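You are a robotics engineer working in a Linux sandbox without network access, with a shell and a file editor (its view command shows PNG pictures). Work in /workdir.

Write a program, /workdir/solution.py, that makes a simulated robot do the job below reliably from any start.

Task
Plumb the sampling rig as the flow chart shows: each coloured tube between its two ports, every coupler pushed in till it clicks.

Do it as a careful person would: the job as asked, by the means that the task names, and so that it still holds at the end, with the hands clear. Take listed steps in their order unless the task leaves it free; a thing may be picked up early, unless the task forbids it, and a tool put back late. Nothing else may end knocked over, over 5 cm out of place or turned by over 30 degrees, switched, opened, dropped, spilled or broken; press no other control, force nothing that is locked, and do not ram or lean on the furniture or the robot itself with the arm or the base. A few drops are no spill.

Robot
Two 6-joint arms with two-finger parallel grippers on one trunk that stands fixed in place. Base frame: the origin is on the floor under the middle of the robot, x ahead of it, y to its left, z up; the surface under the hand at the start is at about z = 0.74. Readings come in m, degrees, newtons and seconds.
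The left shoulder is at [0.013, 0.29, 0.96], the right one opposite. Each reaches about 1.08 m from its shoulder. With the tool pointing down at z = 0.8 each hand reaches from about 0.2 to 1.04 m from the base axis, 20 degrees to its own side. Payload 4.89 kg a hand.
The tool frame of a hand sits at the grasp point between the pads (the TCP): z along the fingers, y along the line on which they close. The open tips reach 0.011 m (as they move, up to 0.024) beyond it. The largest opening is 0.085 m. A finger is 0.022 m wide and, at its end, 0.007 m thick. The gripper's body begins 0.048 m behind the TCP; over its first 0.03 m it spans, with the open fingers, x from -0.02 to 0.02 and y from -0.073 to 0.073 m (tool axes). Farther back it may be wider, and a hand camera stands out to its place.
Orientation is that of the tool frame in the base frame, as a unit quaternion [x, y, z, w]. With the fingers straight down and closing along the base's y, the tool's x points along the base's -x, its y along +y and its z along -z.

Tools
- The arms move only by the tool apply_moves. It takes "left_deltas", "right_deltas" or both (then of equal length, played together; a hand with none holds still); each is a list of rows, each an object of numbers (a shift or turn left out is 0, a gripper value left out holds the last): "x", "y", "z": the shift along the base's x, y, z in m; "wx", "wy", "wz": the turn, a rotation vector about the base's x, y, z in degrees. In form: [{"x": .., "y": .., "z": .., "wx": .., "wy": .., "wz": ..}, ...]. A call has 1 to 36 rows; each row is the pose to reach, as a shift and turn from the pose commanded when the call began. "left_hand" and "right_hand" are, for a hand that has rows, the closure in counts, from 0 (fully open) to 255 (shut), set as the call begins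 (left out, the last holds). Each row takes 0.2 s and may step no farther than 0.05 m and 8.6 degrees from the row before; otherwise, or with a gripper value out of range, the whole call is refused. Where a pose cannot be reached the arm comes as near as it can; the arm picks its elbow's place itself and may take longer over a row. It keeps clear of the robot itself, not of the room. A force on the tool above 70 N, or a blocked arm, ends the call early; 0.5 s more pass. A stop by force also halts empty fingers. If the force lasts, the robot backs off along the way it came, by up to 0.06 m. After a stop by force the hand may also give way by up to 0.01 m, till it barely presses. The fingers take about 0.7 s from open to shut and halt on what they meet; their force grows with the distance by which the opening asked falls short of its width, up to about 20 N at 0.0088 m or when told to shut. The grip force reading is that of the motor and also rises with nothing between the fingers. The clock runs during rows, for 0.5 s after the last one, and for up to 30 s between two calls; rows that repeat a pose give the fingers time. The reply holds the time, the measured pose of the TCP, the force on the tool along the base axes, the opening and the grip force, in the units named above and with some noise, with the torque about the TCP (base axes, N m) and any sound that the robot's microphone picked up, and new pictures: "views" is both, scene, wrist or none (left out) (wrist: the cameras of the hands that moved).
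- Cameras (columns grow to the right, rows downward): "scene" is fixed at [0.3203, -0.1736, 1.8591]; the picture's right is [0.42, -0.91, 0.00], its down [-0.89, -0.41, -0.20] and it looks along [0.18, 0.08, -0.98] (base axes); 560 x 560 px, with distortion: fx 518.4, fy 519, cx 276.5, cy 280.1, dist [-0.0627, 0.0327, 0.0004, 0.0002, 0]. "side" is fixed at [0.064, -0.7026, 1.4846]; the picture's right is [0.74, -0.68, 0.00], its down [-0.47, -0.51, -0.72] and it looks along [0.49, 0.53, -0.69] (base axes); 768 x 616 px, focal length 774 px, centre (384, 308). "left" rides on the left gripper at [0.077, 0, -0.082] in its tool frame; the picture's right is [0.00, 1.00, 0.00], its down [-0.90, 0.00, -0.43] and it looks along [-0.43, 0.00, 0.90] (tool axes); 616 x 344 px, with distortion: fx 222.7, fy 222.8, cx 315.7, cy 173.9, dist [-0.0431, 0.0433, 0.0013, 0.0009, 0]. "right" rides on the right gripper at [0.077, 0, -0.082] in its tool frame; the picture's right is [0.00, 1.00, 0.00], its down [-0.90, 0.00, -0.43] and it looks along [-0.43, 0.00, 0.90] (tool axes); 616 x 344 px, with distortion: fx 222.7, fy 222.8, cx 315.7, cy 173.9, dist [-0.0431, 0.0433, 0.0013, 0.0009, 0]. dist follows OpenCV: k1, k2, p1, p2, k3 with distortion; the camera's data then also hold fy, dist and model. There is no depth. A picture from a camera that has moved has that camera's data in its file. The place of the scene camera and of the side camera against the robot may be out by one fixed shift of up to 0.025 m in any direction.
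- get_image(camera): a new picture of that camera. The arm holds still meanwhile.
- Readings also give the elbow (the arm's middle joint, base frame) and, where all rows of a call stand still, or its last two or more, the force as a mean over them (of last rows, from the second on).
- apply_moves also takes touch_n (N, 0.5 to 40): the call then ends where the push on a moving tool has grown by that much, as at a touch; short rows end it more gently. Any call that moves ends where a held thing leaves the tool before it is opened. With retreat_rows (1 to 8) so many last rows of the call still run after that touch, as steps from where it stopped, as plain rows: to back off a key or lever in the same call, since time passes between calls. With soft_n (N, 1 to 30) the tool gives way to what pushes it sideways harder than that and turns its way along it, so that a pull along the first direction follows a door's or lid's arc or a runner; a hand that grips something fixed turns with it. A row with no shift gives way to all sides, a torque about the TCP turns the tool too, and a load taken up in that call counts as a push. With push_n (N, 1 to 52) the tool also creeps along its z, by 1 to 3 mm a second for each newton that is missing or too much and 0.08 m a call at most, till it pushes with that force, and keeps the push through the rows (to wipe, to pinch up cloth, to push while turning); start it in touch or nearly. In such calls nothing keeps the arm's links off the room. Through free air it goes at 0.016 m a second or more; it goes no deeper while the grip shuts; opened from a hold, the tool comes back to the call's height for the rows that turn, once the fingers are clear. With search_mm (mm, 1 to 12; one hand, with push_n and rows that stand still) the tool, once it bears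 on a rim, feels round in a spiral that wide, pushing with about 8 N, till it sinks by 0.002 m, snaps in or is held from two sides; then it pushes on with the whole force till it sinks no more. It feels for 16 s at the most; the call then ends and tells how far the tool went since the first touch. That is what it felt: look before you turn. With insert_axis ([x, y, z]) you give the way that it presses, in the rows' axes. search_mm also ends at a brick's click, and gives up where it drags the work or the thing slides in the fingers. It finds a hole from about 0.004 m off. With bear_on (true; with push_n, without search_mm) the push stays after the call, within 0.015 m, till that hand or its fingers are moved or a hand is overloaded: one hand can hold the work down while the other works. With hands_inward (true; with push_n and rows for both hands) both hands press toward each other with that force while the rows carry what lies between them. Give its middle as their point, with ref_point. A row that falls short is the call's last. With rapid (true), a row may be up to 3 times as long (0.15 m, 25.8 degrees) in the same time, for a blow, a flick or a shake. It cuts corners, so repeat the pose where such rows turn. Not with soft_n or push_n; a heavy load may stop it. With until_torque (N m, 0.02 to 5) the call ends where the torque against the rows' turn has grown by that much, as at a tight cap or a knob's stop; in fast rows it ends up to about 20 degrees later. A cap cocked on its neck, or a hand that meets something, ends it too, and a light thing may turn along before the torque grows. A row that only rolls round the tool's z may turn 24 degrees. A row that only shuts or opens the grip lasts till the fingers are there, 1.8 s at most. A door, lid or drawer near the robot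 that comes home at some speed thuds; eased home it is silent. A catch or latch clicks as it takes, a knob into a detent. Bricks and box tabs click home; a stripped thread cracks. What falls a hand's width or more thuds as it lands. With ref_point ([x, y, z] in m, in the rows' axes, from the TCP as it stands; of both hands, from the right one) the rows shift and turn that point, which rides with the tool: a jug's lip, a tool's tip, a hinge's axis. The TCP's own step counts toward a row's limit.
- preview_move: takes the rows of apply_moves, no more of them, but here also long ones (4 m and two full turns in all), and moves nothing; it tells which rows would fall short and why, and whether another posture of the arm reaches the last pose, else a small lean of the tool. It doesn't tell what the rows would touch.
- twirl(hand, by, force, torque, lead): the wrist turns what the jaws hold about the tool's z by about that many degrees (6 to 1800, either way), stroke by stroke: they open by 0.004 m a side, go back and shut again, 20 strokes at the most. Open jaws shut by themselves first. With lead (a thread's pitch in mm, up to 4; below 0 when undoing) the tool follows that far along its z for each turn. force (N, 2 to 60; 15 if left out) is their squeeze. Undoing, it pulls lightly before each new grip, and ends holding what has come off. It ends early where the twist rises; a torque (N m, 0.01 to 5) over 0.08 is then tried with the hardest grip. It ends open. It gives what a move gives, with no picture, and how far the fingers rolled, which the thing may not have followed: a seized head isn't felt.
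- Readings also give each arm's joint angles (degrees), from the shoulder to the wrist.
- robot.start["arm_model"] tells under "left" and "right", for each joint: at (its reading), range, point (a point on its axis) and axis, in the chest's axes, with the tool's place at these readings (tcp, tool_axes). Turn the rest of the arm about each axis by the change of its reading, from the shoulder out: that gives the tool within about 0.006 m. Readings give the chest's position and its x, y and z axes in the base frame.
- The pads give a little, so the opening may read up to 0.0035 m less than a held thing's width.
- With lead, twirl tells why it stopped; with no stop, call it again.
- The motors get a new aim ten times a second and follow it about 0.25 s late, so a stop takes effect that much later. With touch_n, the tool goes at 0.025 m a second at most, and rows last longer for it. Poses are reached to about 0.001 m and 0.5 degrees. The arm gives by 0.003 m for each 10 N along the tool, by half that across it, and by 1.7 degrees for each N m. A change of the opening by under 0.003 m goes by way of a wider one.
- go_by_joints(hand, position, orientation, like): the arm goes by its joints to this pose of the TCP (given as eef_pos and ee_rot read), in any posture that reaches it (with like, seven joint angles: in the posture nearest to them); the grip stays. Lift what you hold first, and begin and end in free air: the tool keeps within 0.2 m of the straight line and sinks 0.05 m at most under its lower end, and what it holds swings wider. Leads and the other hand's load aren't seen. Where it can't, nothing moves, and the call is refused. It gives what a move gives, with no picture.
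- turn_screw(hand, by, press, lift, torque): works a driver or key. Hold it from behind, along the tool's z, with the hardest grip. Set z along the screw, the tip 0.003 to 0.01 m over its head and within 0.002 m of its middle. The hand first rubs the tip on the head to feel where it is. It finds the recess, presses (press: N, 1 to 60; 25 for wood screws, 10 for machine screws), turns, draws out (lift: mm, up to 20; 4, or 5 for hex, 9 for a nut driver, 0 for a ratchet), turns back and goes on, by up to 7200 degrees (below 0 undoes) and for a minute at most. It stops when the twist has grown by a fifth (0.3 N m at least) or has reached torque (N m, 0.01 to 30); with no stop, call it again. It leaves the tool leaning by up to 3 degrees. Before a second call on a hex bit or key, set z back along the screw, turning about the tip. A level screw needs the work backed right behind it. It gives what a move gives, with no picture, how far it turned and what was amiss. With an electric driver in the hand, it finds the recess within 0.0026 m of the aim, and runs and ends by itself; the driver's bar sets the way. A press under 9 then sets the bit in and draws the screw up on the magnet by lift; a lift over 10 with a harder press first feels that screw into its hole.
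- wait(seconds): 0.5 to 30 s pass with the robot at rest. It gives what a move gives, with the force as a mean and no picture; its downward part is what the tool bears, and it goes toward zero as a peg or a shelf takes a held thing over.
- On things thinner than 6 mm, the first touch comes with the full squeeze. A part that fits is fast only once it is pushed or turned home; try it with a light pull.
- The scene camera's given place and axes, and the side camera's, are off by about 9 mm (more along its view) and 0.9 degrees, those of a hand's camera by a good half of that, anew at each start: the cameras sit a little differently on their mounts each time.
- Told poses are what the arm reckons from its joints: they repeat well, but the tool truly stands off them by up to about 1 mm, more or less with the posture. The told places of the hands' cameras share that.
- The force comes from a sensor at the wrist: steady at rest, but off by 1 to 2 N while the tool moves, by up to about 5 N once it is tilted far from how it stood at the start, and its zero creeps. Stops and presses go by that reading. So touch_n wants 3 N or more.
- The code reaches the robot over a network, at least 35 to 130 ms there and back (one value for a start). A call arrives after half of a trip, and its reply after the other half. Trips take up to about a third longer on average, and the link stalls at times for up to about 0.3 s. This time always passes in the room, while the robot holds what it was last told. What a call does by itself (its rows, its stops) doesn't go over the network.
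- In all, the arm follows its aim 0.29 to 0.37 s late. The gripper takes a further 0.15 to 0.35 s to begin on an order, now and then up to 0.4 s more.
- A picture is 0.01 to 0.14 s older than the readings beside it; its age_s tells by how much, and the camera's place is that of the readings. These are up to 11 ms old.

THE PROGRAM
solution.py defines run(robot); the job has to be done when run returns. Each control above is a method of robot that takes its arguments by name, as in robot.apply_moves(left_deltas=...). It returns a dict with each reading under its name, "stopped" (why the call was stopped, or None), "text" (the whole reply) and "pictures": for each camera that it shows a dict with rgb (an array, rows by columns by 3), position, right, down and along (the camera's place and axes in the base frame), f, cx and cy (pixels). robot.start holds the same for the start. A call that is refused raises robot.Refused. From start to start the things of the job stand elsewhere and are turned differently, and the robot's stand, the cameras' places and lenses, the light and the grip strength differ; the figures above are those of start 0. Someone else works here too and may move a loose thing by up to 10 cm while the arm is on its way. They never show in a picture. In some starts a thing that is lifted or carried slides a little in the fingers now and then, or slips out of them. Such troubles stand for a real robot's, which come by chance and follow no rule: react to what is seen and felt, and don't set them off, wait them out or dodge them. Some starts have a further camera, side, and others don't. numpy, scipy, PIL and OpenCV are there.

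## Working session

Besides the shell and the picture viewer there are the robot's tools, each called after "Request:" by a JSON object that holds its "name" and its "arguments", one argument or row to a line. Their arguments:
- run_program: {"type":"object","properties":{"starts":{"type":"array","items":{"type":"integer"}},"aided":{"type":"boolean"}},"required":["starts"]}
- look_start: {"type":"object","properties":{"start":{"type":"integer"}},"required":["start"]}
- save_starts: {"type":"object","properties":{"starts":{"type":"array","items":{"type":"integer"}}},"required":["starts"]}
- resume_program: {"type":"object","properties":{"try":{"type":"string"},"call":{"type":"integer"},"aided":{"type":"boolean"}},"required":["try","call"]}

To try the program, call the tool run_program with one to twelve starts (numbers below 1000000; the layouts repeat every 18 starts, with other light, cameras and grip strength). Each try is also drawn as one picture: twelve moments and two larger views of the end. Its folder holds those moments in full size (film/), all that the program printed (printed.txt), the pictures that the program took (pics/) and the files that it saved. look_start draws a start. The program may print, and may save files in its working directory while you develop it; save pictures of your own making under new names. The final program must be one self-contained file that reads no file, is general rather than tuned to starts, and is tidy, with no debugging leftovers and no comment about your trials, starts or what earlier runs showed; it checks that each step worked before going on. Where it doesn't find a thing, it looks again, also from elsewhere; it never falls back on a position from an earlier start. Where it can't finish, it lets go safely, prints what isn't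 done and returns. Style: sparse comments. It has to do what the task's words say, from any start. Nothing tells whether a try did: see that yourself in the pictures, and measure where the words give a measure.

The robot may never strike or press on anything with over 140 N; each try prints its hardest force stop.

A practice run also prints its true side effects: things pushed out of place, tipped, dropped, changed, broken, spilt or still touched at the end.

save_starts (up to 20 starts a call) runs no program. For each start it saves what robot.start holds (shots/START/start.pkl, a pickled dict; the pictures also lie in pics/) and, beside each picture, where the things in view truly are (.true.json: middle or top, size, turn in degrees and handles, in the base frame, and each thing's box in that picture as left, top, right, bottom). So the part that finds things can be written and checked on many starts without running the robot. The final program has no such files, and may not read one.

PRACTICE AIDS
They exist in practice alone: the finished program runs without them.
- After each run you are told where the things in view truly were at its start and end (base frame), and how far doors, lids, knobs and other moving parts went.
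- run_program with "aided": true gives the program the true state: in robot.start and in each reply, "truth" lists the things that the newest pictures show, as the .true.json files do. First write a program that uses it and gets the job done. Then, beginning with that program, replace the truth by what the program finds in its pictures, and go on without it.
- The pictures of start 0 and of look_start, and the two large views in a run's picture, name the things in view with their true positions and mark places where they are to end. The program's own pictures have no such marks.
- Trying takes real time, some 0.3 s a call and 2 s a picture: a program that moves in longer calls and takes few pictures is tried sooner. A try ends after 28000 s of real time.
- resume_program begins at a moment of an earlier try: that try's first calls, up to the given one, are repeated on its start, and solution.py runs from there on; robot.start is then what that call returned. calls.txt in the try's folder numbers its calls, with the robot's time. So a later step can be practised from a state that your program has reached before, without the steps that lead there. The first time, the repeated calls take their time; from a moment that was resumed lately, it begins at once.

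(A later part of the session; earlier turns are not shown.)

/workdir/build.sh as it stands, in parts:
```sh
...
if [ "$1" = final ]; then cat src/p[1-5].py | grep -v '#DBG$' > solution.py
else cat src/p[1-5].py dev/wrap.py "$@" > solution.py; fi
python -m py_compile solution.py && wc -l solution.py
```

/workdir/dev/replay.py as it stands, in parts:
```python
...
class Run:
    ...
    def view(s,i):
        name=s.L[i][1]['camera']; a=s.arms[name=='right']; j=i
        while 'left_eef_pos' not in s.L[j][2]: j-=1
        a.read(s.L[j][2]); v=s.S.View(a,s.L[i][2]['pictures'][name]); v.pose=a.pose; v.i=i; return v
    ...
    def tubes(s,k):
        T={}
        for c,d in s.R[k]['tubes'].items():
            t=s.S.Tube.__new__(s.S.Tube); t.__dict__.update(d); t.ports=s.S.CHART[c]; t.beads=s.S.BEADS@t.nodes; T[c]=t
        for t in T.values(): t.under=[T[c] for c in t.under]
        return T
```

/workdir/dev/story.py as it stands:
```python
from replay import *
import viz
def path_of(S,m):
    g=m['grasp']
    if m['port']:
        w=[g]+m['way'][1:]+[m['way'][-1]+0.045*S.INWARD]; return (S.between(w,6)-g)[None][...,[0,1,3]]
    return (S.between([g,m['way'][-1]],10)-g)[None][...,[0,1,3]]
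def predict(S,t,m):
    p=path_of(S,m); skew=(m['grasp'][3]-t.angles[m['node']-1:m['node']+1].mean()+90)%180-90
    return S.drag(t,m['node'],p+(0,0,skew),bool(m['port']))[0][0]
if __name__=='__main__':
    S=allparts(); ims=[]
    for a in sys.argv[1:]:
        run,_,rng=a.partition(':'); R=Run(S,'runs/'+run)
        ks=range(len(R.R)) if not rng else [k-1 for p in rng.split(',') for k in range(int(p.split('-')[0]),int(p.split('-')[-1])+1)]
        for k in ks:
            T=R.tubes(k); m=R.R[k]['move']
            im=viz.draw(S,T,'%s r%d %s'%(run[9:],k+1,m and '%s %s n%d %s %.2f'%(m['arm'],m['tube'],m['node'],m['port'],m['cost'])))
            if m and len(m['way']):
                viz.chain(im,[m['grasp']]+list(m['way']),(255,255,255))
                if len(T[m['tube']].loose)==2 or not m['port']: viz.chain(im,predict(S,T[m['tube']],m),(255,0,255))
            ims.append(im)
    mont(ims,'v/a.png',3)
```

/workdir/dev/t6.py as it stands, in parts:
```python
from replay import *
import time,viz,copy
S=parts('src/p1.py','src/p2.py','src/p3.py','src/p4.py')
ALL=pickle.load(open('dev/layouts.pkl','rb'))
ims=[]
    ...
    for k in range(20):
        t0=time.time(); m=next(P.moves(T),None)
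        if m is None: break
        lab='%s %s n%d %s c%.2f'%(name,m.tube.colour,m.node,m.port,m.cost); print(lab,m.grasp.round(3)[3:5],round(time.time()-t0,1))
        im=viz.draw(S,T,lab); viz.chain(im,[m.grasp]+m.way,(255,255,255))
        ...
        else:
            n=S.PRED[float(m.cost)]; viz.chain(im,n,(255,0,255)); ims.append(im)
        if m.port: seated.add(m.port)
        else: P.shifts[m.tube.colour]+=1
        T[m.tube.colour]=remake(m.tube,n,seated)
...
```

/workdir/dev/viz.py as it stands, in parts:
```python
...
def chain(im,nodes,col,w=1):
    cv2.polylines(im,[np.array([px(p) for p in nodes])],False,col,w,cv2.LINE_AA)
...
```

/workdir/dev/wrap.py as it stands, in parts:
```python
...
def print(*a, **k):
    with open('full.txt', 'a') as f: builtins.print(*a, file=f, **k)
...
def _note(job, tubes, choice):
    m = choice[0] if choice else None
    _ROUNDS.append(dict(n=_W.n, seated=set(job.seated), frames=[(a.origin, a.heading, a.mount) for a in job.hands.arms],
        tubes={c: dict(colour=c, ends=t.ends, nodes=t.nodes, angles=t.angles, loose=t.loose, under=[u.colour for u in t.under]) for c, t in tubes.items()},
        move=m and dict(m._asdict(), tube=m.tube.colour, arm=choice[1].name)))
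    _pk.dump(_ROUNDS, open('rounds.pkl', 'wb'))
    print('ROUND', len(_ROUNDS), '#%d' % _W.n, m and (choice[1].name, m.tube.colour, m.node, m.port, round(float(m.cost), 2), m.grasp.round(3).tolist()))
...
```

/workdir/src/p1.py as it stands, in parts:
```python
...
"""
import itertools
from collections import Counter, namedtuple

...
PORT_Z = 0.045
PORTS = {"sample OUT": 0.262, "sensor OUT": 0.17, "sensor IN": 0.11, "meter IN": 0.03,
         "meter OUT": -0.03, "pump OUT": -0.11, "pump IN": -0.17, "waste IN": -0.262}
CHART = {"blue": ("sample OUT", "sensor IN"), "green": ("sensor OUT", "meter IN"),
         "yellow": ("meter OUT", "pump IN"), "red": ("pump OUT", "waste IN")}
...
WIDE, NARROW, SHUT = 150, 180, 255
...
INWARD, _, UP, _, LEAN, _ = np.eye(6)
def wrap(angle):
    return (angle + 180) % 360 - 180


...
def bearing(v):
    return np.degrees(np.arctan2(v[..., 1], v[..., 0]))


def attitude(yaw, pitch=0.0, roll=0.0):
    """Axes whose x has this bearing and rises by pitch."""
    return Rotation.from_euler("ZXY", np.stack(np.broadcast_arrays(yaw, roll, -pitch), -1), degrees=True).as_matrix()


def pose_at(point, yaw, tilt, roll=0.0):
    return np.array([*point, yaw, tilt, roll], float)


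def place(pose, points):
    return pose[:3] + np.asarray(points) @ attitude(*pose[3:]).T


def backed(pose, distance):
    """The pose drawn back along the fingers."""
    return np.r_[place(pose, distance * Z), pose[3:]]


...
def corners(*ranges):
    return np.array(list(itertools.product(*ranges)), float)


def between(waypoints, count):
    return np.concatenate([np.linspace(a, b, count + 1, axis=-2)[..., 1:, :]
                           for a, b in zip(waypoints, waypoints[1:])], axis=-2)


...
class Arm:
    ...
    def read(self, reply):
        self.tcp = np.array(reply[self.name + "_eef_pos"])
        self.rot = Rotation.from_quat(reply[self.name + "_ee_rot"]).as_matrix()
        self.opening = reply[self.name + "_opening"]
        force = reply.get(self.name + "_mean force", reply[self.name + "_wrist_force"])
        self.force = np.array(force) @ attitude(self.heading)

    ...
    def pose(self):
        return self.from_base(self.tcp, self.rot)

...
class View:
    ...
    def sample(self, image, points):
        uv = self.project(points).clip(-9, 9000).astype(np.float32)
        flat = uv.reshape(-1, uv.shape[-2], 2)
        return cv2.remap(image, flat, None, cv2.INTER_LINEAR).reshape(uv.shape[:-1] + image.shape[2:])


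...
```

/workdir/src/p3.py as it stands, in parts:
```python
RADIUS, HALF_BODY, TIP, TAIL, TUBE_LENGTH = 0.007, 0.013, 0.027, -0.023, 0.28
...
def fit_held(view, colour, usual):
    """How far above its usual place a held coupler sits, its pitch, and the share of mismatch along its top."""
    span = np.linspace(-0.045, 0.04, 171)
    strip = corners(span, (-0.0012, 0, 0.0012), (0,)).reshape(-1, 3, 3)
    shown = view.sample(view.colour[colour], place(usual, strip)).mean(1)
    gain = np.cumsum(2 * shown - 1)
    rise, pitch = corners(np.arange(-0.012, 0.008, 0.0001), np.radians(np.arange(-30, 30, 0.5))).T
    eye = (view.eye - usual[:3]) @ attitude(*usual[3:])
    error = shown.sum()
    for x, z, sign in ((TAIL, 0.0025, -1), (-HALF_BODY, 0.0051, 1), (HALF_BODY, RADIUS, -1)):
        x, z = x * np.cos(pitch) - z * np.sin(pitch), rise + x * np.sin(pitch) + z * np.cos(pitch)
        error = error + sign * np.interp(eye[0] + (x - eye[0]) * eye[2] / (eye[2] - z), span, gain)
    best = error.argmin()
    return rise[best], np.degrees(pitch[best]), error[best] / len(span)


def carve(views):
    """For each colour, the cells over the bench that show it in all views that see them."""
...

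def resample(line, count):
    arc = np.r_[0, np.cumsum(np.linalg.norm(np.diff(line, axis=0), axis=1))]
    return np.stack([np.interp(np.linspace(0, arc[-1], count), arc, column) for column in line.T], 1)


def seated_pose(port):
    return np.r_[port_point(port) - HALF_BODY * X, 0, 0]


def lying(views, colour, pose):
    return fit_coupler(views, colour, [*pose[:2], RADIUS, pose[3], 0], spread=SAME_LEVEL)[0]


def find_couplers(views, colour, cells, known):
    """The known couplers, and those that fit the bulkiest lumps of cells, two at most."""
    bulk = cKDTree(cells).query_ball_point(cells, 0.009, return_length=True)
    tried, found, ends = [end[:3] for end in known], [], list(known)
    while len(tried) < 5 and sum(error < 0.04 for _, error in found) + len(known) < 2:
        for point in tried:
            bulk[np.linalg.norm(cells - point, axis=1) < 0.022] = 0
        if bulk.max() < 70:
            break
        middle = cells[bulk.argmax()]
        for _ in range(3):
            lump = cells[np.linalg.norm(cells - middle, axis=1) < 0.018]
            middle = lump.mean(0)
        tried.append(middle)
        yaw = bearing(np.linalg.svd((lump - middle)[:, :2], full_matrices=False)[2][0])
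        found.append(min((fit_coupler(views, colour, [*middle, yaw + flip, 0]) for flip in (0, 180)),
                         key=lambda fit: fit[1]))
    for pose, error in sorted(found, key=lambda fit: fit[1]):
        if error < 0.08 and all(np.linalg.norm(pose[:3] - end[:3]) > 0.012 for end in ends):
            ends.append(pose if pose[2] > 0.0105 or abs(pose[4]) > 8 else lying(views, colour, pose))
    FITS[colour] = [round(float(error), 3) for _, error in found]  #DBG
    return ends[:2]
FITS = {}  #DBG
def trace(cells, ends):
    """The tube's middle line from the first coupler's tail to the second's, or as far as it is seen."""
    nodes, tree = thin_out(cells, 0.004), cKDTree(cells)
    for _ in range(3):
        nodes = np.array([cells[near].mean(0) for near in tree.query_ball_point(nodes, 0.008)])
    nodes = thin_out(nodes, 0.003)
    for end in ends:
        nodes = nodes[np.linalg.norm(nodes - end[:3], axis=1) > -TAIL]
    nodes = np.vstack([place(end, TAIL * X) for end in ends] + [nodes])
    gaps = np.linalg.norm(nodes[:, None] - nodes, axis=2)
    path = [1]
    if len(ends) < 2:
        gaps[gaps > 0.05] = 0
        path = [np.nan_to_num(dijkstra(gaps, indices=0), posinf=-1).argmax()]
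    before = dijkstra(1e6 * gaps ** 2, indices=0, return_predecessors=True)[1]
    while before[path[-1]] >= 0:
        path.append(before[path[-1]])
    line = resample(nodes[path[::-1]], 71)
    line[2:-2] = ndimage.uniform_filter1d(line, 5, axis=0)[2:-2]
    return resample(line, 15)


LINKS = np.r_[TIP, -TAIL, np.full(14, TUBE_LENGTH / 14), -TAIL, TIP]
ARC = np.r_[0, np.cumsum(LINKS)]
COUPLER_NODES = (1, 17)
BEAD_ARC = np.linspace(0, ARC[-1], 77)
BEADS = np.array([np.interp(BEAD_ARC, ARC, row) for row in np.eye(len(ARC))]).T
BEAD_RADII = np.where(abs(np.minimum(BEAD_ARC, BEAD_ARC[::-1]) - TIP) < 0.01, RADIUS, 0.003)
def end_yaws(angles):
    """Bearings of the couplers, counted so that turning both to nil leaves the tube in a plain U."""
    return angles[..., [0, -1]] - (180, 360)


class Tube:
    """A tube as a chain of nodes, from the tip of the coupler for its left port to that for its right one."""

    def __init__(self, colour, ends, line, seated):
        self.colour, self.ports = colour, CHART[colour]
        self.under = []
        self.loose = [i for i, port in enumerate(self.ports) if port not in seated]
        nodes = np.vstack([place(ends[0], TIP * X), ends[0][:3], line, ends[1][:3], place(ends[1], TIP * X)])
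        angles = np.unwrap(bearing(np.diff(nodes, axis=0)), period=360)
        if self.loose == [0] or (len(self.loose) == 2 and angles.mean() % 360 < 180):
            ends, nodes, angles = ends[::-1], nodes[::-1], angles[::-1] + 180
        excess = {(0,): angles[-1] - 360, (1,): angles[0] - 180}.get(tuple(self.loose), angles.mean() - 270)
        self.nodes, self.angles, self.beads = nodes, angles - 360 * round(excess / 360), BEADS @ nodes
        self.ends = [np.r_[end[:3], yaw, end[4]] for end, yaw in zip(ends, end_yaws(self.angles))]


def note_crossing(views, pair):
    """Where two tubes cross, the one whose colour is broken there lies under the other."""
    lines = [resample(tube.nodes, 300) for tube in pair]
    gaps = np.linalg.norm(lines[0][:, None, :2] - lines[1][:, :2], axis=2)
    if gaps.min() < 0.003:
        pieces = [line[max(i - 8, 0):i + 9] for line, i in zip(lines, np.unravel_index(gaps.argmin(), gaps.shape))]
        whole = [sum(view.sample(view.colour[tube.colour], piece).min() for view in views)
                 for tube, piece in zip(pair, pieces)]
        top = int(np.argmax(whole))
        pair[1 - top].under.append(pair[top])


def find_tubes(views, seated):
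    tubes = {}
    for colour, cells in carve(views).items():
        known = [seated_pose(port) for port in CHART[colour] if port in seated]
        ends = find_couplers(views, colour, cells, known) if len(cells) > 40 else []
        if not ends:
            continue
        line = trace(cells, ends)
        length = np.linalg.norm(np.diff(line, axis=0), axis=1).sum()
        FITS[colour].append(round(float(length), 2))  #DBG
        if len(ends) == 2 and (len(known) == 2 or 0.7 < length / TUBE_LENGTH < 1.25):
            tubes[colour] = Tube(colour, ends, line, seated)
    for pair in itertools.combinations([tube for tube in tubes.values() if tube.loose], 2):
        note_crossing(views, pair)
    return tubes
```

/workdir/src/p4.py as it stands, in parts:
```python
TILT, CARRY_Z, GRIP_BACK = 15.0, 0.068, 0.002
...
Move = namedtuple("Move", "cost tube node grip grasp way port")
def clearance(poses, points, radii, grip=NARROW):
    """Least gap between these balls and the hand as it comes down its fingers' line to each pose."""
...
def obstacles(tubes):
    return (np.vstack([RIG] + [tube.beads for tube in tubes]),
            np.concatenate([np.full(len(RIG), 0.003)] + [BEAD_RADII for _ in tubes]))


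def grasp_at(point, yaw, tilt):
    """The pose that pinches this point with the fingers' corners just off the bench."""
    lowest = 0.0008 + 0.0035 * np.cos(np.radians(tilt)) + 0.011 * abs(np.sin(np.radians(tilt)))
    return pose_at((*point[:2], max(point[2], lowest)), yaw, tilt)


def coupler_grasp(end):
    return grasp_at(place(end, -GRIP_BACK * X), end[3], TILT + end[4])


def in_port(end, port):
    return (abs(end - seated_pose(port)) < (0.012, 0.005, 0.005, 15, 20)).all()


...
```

```bash
cd /workdir && python - <<'E'
s=open('src/p3.py').read()
s=s.replace("((TAIL, 0.0025, -1), (-HALF_BODY, 0.0051, 1), (HALF_BODY, RADIUS, -1))","((TAIL, 0.0016, -1), (-HALF_BODY, 0.0046, 1), (HALF_BODY, 0.0078, -1))")
s=s.replace('''ends.append(pose if pose[2] > 0.0105 or abs(pose[4]) > 8 else lying(views, colour, pose))''','''ends.append(laid_flat(views, colour, pose))''')
s=s.replace('''def lying(views, colour, pose):
''','''def laid_flat(views, colour, pose):
    if abs(pose[2] - RADIUS) > 0.0033 or abs(pose[4]) > 8:
        return pose
''')
s=s.replace('''    return resample(line, 15)


LINKS''','''    return line


LINKS''')
i=s.index('class Tube'); j=s.index('def note_crossing')
s=s[:i]+'''class Tube:
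    """A tube as a chain of nodes, from the tip of the coupler for its left port to that for its right one."""

    def __init__(self, colour, ends, line, seated, seen_length=np.inf):
        self.colour, self.ports, self.under = colour, CHART[colour], []
        self.loose = [i for i, port in enumerate(self.ports) if port not in seated]
        tips = [place(end, TIP * X) for end in ends]
        nodes = np.vstack([tips[0], ends[0][:3], resample(line, 15), ends[1][:3], tips[1]])
        angles = np.degrees(np.unwrap(np.radians(bearing(np.diff(nodes, axis=0)))))
        self.seen = ARC - ARC[2] < seen_length
        if self.loose == [0] or (len(self.loose) == 2 and angles.mean() % 360 < 180):
            ends, nodes, angles, self.seen = ends[::-1], nodes[::-1], angles[::-1] + 180, self.seen[::-1]
        excess = {(0,): angles[-1] - 360, (1,): angles[0] - 180}.get(tuple(self.loose), angles.mean() - 270)
        self.nodes, self.angles, self.beads = nodes, angles - 360 * round(excess / 360), BEADS @ nodes
        self.ends = [np.r_[end[:3], yaw, end[4]] for end, yaw in zip(ends, end_yaws(self.angles))]


def find_tube(views, colour, cells, seated):
    """The tube of this colour or None; where its far end is hidden, it is taken to run straight on."""
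    known = [seated_pose(port) for port in CHART[colour] if port in seated]
    ends = find_couplers(views, colour, cells, known) if len(cells) > 40 else []
    if not ends:
        return None
    line = trace(cells, ends)
    FITS[colour].append(round(float(arc_lengths(line)[-1]), 2))  #DBG
    if len(known) == 2 or (len(ends) == 2 and 0.7 < arc_lengths(line)[-1] / TUBE_LENGTH < 1.25):
        return Tube(colour, ends, line, seated)
    line = trace(cells, ends[:1])
    line = line[arc_lengths(line) < TUBE_LENGTH - 0.01]
    length = arc_lengths(line)[-1]
    yaw = bearing(line[-1] - line[-12]) if length > 0.04 else ends[0][3] + 180
    tail, middle = line[-1] + np.outer(TUBE_LENGTH - length - np.array([0, TAIL]), attitude(yaw)[:, 0])
    return Tube(colour, [ends[0], np.r_[middle, yaw, 0]], np.vstack([line, tail]), seated, length)


'''+s[j:]
i=s.index('def find_tubes')
s=s[:i]+'''def find_tubes(views, seated):
    tubes = [find_tube(views, colour, cells, seated) for colour, cells in carve(views).items()]
    tubes = [tube for tube in tubes if tube]
    for pair in itertools.combinations([tube for tube in tubes if tube.loose], 2):
        note_crossing(views, pair)
    return tubes


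def shows_coupler(views, colour, port):
    body = place(seated_pose(port), corners((-0.006, 0, 0.006), (0,), (0.002,)))
    shown = sum(view.sample(view.colour[colour] * view.clear, body).sum() for view in views)
    return shown >= 0.35 * sum(view.sample(view.clear, body).sum() for view in views)
'''
s=s.replace('''def resample(line, count):
    arc = np.r_[0, np.cumsum(np.linalg.norm(np.diff(line, axis=0), axis=1))]
''','''def arc_lengths(line):
    return np.r_[0, np.cumsum(np.linalg.norm(np.diff(line, axis=0), axis=1))]


def resample(line, count):
    arc = arc_lengths(line)
''')
open('src/p3.py','w').write(s)

s=open('src/p4.py').read()
i=s.index('RUB = ')
s=s[:i]+'''def ramp(value, start, full, most=1.0):
    return np.clip((value - start) / (full - start), 0, most)


def drag(tube, node, paths, let_go=False, rubbing=1.0):
    """How the tube comes to lie when a node is led along each path of (x, y, turn).

    The tube is a springy rod that rubs on the bench. Gives its nodes, its links' bearings and its worst new kink.
    """
    i, j = np.ogrid[:len(ARC), :len(LINKS)]
    lever = (1.0 * (j < i) - (j < node)) * LINKS
    reach = np.c_[np.ones((len(ARC), 2)), lever]
    bend = np.diff(np.eye(2 + len(LINKS))[2:], axis=0)
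    springs = np.r_[1e4, 100, np.full(13, 50), 100, 1e4]
    friction = rubbing * np.where(np.isin(i[:, 0], COUPLER_NODES), 52, 4)
    for end in {0, 1} - set(tube.loose):
        friction[abs(i[:, 0] - COUPLER_NODES[end]) < 2] = 1e5
    start, held = np.r_[tube.nodes[node, :2], np.radians(tube.angles)], [0, 1, 2 + node]
    state, nodes = np.tile(start, (len(paths), 1)), tube.nodes[:, :2]
    rest = first_rest = 0.7 * bend @ start

    def shape():
        along = np.stack([np.cos(state[:, 2:]), np.sin(state[:, 2:])], -1)
        ways = np.hstack([np.tile(np.eye(2), (len(state), 1, 1)), along @ [[0, 1], [-1, 0]]])
        return state[:, None, :2] + lever @ along, ways

    for step in range(paths.shape[1] + 2 * let_go):
        stiffness = bend.T * springs @ bend
        if step < paths.shape[1]:
            state[:, held] = start[held] + paths[:, step] * (1, 1, np.pi / 180)
            stiffness[held, held] = 1e14
        for _ in range(6):
            now, ways = shape()
            weight = friction / (np.linalg.norm(now - nodes, axis=-1) + 2e-4)
            wall = 1e6 * ((now[..., 0] > -0.006) & (abs(now[..., 1]) < 0.31) & (friction < 1e5))
            pull = weight[..., None] * (now - nodes) + wall[..., None] * (now + 0.005) * (1, 0)
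            slope = ((reach.T @ pull) * ways).sum(-1) + (state @ bend.T - rest) * springs @ bend
            curvature = (reach.T * (weight + wall)[:, None]) @ reach * (ways @ np.swapaxes(ways, 1, 2)) + stiffness
            state -= np.linalg.solve(curvature, slope[..., None])[..., 0].clip(-0.3, 0.3)
        nodes, rest = shape()[0], np.clip(rest, state @ bend.T - 0.3, state @ bend.T + 0.3)
    kink = np.degrees(abs(rest - first_rest).max(1))
    return np.dstack([nodes, np.full(nodes.shape[:2], 0.005)]), np.degrees(state[:, 2:]), kink


def finished_loop(colour):
    left, right = (PORTS[port] for port in CHART[colour])
    across = np.cos(np.linspace(0, np.pi, 60))
    out = (1 - across ** 2) ** 0.4
    line = np.c_[TAIL - HALF_BODY - 0.1 * out, (left + right + (left - right) * across) / 2, PORT_Z - 0.02 * out ** 2]
    return Tube(colour, [seated_pose(port) for port in CHART[colour]], line, CHART[colour])


def intrusion(beads, colour):
    """How much of a tube lies where the finished loop of this colour hangs; 1 for about a hand's width."""
    left, right = (PORTS[port] for port in CHART[colour])
    depth = np.minimum.reduce([left - beads[..., 1], beads[..., 1] - right, beads[..., 0] + 0.13])
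    return np.sqrt(ramp(depth, -0.02, 0.01).sum(-1) / 20)


def contact(beads, other):
    gaps = cKDTree(other.beads[:, :2]).query(beads[..., :2], distance_upper_bound=0.03)[0]
    return ramp(gaps.min(-1), 0.025, 0.008)


def blocking(beads, other):
    """How much a tube keeps the hand from the loose couplers of the other."""
    return sum(ramp(clearance(coupler_grasp(other.ends[end]), beads, BEAD_RADII), 0.012, 0) for end in other.loose)


class Planner:
    """Chooses what to do next: plug a coupler in, or first shift a tube that is in the way or hard to get at."""

    def __init__(self, rig_distance):
        self.nearest = max(-0.245, 0.3 - rig_distance)
        self.tubes, self.bad_spots = [], []
        self.shifted, self.failures = Counter(), Counter()

    def others(self, tube):
        return [other for other in self.tubes if other is not tube]

    def tried_at(self, points):
        return sum(1.0 * (np.linalg.norm(points[..., :2] - spot[:2], axis=-1) < 0.015) for spot in self.bad_spots)

    def straying(self, nodes):
        """How near each lie comes to the bench's edges, or to the hidden side of the rig."""
        x, y = nodes[..., 0], abs(nodes[..., 1])
        return (ramp(x.min(1), -0.25, -0.285, 9) ** 2 + ramp(x.max(1), 0, 0.04, 9) ** 2
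                + ramp(y.max(1), 0.53, 0.57, 9) ** 2 + ramp(x.min(1), self.nearest, self.nearest - 0.1))

    def awkwardness(self, nodes, angles, end, others):
        """For each lie, how hard this end is to take and plug in; under 1 will do."""
        poses = np.tile(pose_at(RADIUS * Z, 0, TILT), (len(nodes), 1))
        poses[:, :2], poses[:, 3] = nodes[:, COUPLER_NODES[end], :2], end_yaws(angles)[:, end]
        return (ramp(clearance(poses, *obstacles(others)), 0.02, 0, 2) + ramp(abs(poses[:, 3]), 135, 170, 3)
                + 0.5 * self.tried_at(poses))

    def room(self, tube, node, grasps, grip, others):
        far = abs(BEAD_ARC - ARC[node]) > 0.09
        return np.minimum(clearance(grasps, *obstacles(others), grip),
                          clearance(grasps, tube.beads[far], BEAD_RADII[far], grip))

    def routes(self, tube):
        """Ways to carry each loose coupler to its port, with how the tube would then lie."""
        for end in tube.loose:
            node, port, grasp = COUPLER_NODES[end], tube.ports[end], coupler_grasp(tube.ends[end])
            if in_port(tube.ends[end], port):
                yield Move(-1, tube, node, NARROW, coupler_grasp(seated_pose(port)) - 0.003 * INWARD, [], port), None
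            elif tube.seen[node] and self.tried_at(grasp) < 2:
                lifted = backed(grasp, max(CARRY_Z - grasp[2], 0.02) / np.cos(np.radians(grasp[4])))
                out = np.r_[min(lifted[0], -0.06), lifted[1:]]
                over = pose_at((-0.06, PORTS[port], CARRY_Z), 0, TILT)
                for moved, turned, detour in DETOURS[:1 if len(tube.loose) == 1 else None]:
                    via = out + np.repeat((moved, turned), 3) * (over - out)
                    via[0] = min(via[0], max(via[0] - detour, self.nearest + 0.03))
                    path = between([grasp, out, via, over, over + 0.045 * INWARD], 6) - grasp
                    lie = drag(tube, node, path[None, :, [0, 1, 3]]) if len(tube.loose) == 2 else None
                    cost = 2 * detour + 0.3 * self.tried_at(grasp) + abs(grasp[4] - TILT) / 20
                    yield Move(cost, tube, node, NARROW, grasp, [lifted, out, via, over], port), lie

    def plugs(self, routes, others):
        """The routes that are open with these other tubes about, best first."""
        moves = []
        for move, lie in routes:
            room = self.room(move.tube, move.node, move.grasp, NARROW, others)[0]
            cost = move.cost + 0.3 * ramp(room, 0.01, 0)
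            if lie:
                cost += self.awkwardness(*lie[:2], 1 - COUPLER_NODES.index(move.node), others)[0]
                cost += 0.3 * self.straying(lie[0])[0] + lie[2][0] / 30
            if room > 0 or not move.way:
                moves.append(move._replace(cost=cost))
        return sorted(moves, key=lambda move: move.cost)

    def holds(self, tube):
        """Places to take the tube for shifting it, as (cost, node, grip, grasp, skew)."""
        first, last = (1 if 0 in tube.loose else 10), (17 if 1 in tube.loose else 8)
        for node, flip in itertools.product((1, 3, 4, 6, 8, 10, 12, 14, 15, 17), (0, 180)):
            if not (first <= node <= last and tube.seen[node] and tube.nodes[node, 0] > -0.31):
                continue
            bare = node not in COUPLER_NODES
            grip, yaw = WIDE if bare else NARROW, tube.angles[node - 1:node + 1].mean() + flip
            skews, tilts = corners((0, -25, 25, -40, 40) if bare else (0,), (0, 15, 30, 38)).T
            grasps = np.array([grasp_at(tube.nodes[node], wrap(yaw + s), t) for s, t in zip(skews, tilts)])
            room = self.room(tube, node, grasps, grip, self.others(tube))
            costs = 0.5 * bare + abs(skews) / 100 + tilts / 150 + 0.3 * ramp(room, 0.01, 0) + self.tried_at(grasps)
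            costs[(room < 0) | (abs(grasps[:, 3]) > 165)] = np.inf
            best = costs.argmin()
            if costs[best] < np.inf:
                yield costs[best], node, grip, grasps[best], skews[best]

    def judge(self, tube, nodes, angles, next_up, stuck):
        """For each lie of the tube, how much it hinders the one that is next up, and how untidy it is otherwise."""
        beads, others = BEADS @ nodes, self.others(tube)
        ends = np.array([self.awkwardness(nodes, angles, end, others) for end in tube.loose])
        untidy = self.straying(nodes) + 0.3 * ends.sum(0) + ends.min(0)
        for other in others:
            untidy += 0.4 * contact(beads, other) + 0.3 * blocking(beads, other)
            untidy += intrusion(beads, other.colour) * (0.15 if other.loose else 0.5)
        if tube is next_up:
            return ends.min(0) + ramp(self.straying(nodes), 0, 1), untidy
        if stuck:
            return blocking(beads, next_up), untidy
        return intrusion(beads, next_up.colour) + contact(beads, next_up), untidy

    def shifts(self, tube, next_up, stuck):
        """Moves that slide this tube to where it hinders less."""
        hinders, untidy = (value[0] for value in self.judge(tube, tube.nodes[None], tube.angles[None], next_up, stuck))
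        if hinders < 0.9 or self.shifted[tube.colour, next_up.colour] >= (5 if stuck else 2):
            return []
        far, heading, turn = corners((0.035, 0.07, 0.11, 0.16), np.radians(range(0, 360, 30)), (-40, -20, 0, 20, 40)).T
        changes = np.zeros((len(far), 6))
        changes[:, 0], changes[:, 1], changes[:, 3] = far * np.cos(heading), far * np.sin(heading), turn
        fixed = obstacles([other for other in self.others(tube) if len(other.loose) < 2])
        moves = []
        for cost, node, grip, grasp, skew in sorted(self.holds(tube), key=lambda hold: hold[0])[:12]:
            goals, lifted = grasp + changes, backed(grasp, 0.018)
            free = clearance(goals, *obstacles(self.others(tube)), grip) > 0.003
            free &= (goals[:, 0] > self.nearest) & (goals[:, 0] < -0.05) & (abs(goals[:, 3]) < 160)
            for share in (0.2, 0.4, 0.6, 0.8):
                free &= clearance(lifted + share * changes, *fixed) > 0
            if len(tube.loose) == 1:
                tail = (16, 2)[tube.loose[0]]
                free &= np.linalg.norm(goals[:, :3] - tube.nodes[tail], axis=1) < 0.94 * abs(ARC[node] - ARC[tail])
            if not free.any():
                continue
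            paths = between([0 * changes[free], changes[free]], 8)[..., [0, 1, 3]] + (0, 0, skew)
            lies = [drag(tube, node, paths, let_go=True, rubbing=rubbing) for rubbing in (1.0, 0.3)]
            hindering, mess = np.mean([self.judge(tube, *lie[:2], next_up, stuck) for lie in lies], axis=0)
            costs = 2 * (hindering - hinders) + mess - min(untidy, 1) + lies[0][2] / 10
            costs += cost + 1.5 * far[free] + abs(turn[free]) / 300 + 1.5 * len(tube.under)
            costs[(hindering > hinders - 0.3) | (mess > untidy + 3) | (costs > (9 if stuck else 0))] = np.inf
            moves += [Move(costs[i], tube, node, grip, grasp, [lifted, lifted + changes[free][i], goals[free][i]], None)
                      for i in costs.argsort()[:3] if costs[i] < np.inf]
        return moves

    def best_order(self, routes):
        """The order of the unfinished tubes in which they get least in each other's way."""

        @functools.lru_cache(maxsize=None)
        def trouble(tube, before):
            others = [finished_loop(other.colour) if other in before else other for other in self.others(tube)]
            plugs = self.plugs(routes[tube], others)
            return (min(plugs[0].cost, 2) if plugs else 2.5) + sum(
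                1.5 * (other in tube.under) + intrusion(other.beads, tube.colour) for other in others if other.loose)

        def total(order):
            urgency = 20 * (len(order[0].loose) == 1) + 5 * (order[0].nodes[:, 0].min() < -0.32)
            urgency -= 15 * (self.failures[order[0].colour] // 3)
            return sum(0.8 ** i * trouble(tube, frozenset(order[:i])) for i, tube in enumerate(order)) - urgency

        return min(itertools.permutations(routes), key=total) if routes else ()

    def moves(self, tubes):
        """Worthwhile moves, the best first."""
        self.tubes = tubes
        routes = {tube: list(self.routes(tube)) for tube in tubes if tube.loose}
        for tube in self.best_order(routes):
            plugs = self.plugs(routes[tube], self.others(tube))
            for stuck in (False, True) if plugs else (True,):
                shifts = [move for other in routes if stuck or other is not tube
                          for move in self.shifts(other, tube, stuck)]
                yield from sorted(shifts, key=lambda move: move.cost)[:12] + ([] if stuck else plugs)

    def resting_place(self, move):
        """A clear place near the carrying way at which to put a coupler down."""
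        spots = between(move.way or [move.grasp] * 2, 5)
        spots[:, :3] = spots[:, :3].clip((-0.2, -0.48, RADIUS), (-0.09, 0.48, RADIUS))
        spots[:, 4] = TILT
        return spots[np.minimum(clearance(spots, *obstacles(self.others(move.tube))), 0.015).argmax()]
'''
s=s.replace('''UNITS = ''','''DETOURS = ((0.3, 0.5, 0), (0.5, 0.5, 0.06), (0.5, 0.5, 0.12), (1, 1, 0.08))
UNITS = ''')
open('src/p4.py','w').write(s)

s=open('src/p1.py').read()
s=s.replace("import itertools\n","import functools\nimport itertools\n")
open('src/p1.py','w').write(s)
s=open('dev/wrap.py').read()
s=s.replace("tubes={c: dict(colour=c,","tubes={t.colour: dict(colour=t.colour, seen=t.seen,").replace("for c, t in tubes.items()}","for t in tubes}")
open('dev/wrap.py','w').write(s)
s=open('dev/story.py').read()
s=s.replace("bool(m['port'])","not m['port']")
open('dev/story.py','w').write(s)
s=open('dev/replay.py').read()
s=s.replace("t.__dict__.update(d)","t.seen=np.ones(19,bool); t.__dict__.update(d)")
open('dev/replay.py','w').write(s)
s=open('dev/t6.py').read()
s=s.replace("next(P.moves(T),None)","next(P.moves(list(T.values())),None)").replace("n=S.PRED[float(m.cost)]; viz.chain(im,n,(255,0,255)); ims.append(im)","n=story.predict(S,m.tube,m._asdict()); viz.chain(im,n,(255,0,255)); ims+=[] if m.port else [im]").replace("import time,viz,copy","import time,viz,copy,story").replace("P.shifts[m.tube.colour]+=1","pass")
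s=s.replace("print(lab,m.grasp.round(3)[3:5],round(time.time()-t0,1))","print('%s%d%s(%.1f,%.0fs)'%(m.tube.colour[0],m.node,'' if m.port else '*SHIFT',m.cost,time.time()-t0),end=' ')")
open('dev/t6.py','w').write(s)
E
python dev/t6.py 1 2 3 4 7 8 10 11 12 16 17
```

```text
g1(0.4,0s) g17(0.0,0s) b1(0.1,0s) b17(0.0,0s) y1(0.2,0s) y17(0.0,0s) r1(0.1,0s) r17(0.0,0s) 1 8
y17(0.1,0s) y1(0.0,0s) r1(0.1,0s) r17(0.0,0s) g1(1.4,0s) g12*SHIFT(-2.4,1s) g17(0.0,0s) b17(0.1,0s) b1(0.0,0s) 2 8
g1*SHIFT(-4.9,2s) b17(1.4,0s) g1*SHIFT(-2.3,2s) g1*SHIFT(-2.0,2s) b1(0.0,0s) g1(0.0,0s) g17(0.0,0s) y1*SHIFT(-4.5,2s) r17(0.4,0s) r1(0.0,0s) y1(0.2,0s) y17(0.0,0s) 3 8
r1(0.0,0s) y1*SHIFT(-2.5,2s) r17(0.0,0s) g1(0.8,0s) b1*SHIFT(-3.5,3s) g17(0.0,0s) y1(0.0,0s) y17(0.0,0s) b17(0.0,0s) b1(0.0,0s) 4 8
g1(1.8,0s) y12*SHIFT(-2.3,2s) g17(0.0,0s) b17(0.1,0s) b1(0.0,0s) r17(0.5,0s) r1(0.0,0s) y1(0.1,0s) y17(0.0,0s) 7 8
b1(0.1,0s) b17(0.0,0s) r17(0.1,0s) r1(0.0,0s) g1(1.7,0s) g12*SHIFT(-3.6,2s) g17(0.0,0s) y1(0.2,0s) y17(0.0,0s) 8 8
g1(0.1,0s) g17(0.0,0s) b1(0.0,0s) b17(0.0,0s) r17*SHIFT(-2.5,2s) y17(2.0,0s) y4*SHIFT(-0.2,1s) y1(0.0,0s) r17(0.0,0s) r1(0.0,0s) 10 8
g1(0.1,0s) g17(0.0,0s) b17(0.5,0s) b1(0.0,0s) y17*SHIFT(-4.2,1s) y1(0.0,0s) y17(0.0,0s) r17(0.2,0s) r1(0.0,0s) 11 8
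y17(1.3,0s) g1*SHIFT(-2.8,3s) y1(0.0,0s) b1(0.1,0s) g1*SHIFT(-2.4,2s) b17(0.0,0s) g17(0.0,0s) g1(0.0,0s) r1(0.1,0s) r17(0.0,0s) 12 8
y1(0.4,0s) y17(0.0,0s) r1(0.1,0s) r17(0.0,0s) b17(1.0,0s) g17*SHIFT(-1.0,2s) b1(0.0,0s) g1(0.0,0s) g17(0.0,0s) 16 8
y1*SHIFT(-2.4,2s) r1(0.1,0s) r17(0.0,0s) y1(0.0,0s) y17(0.0,0s) g17(0.3,0s) g1(0.0,0s) b1(0.1,0s) b17(0.0,0s) 17 8
```

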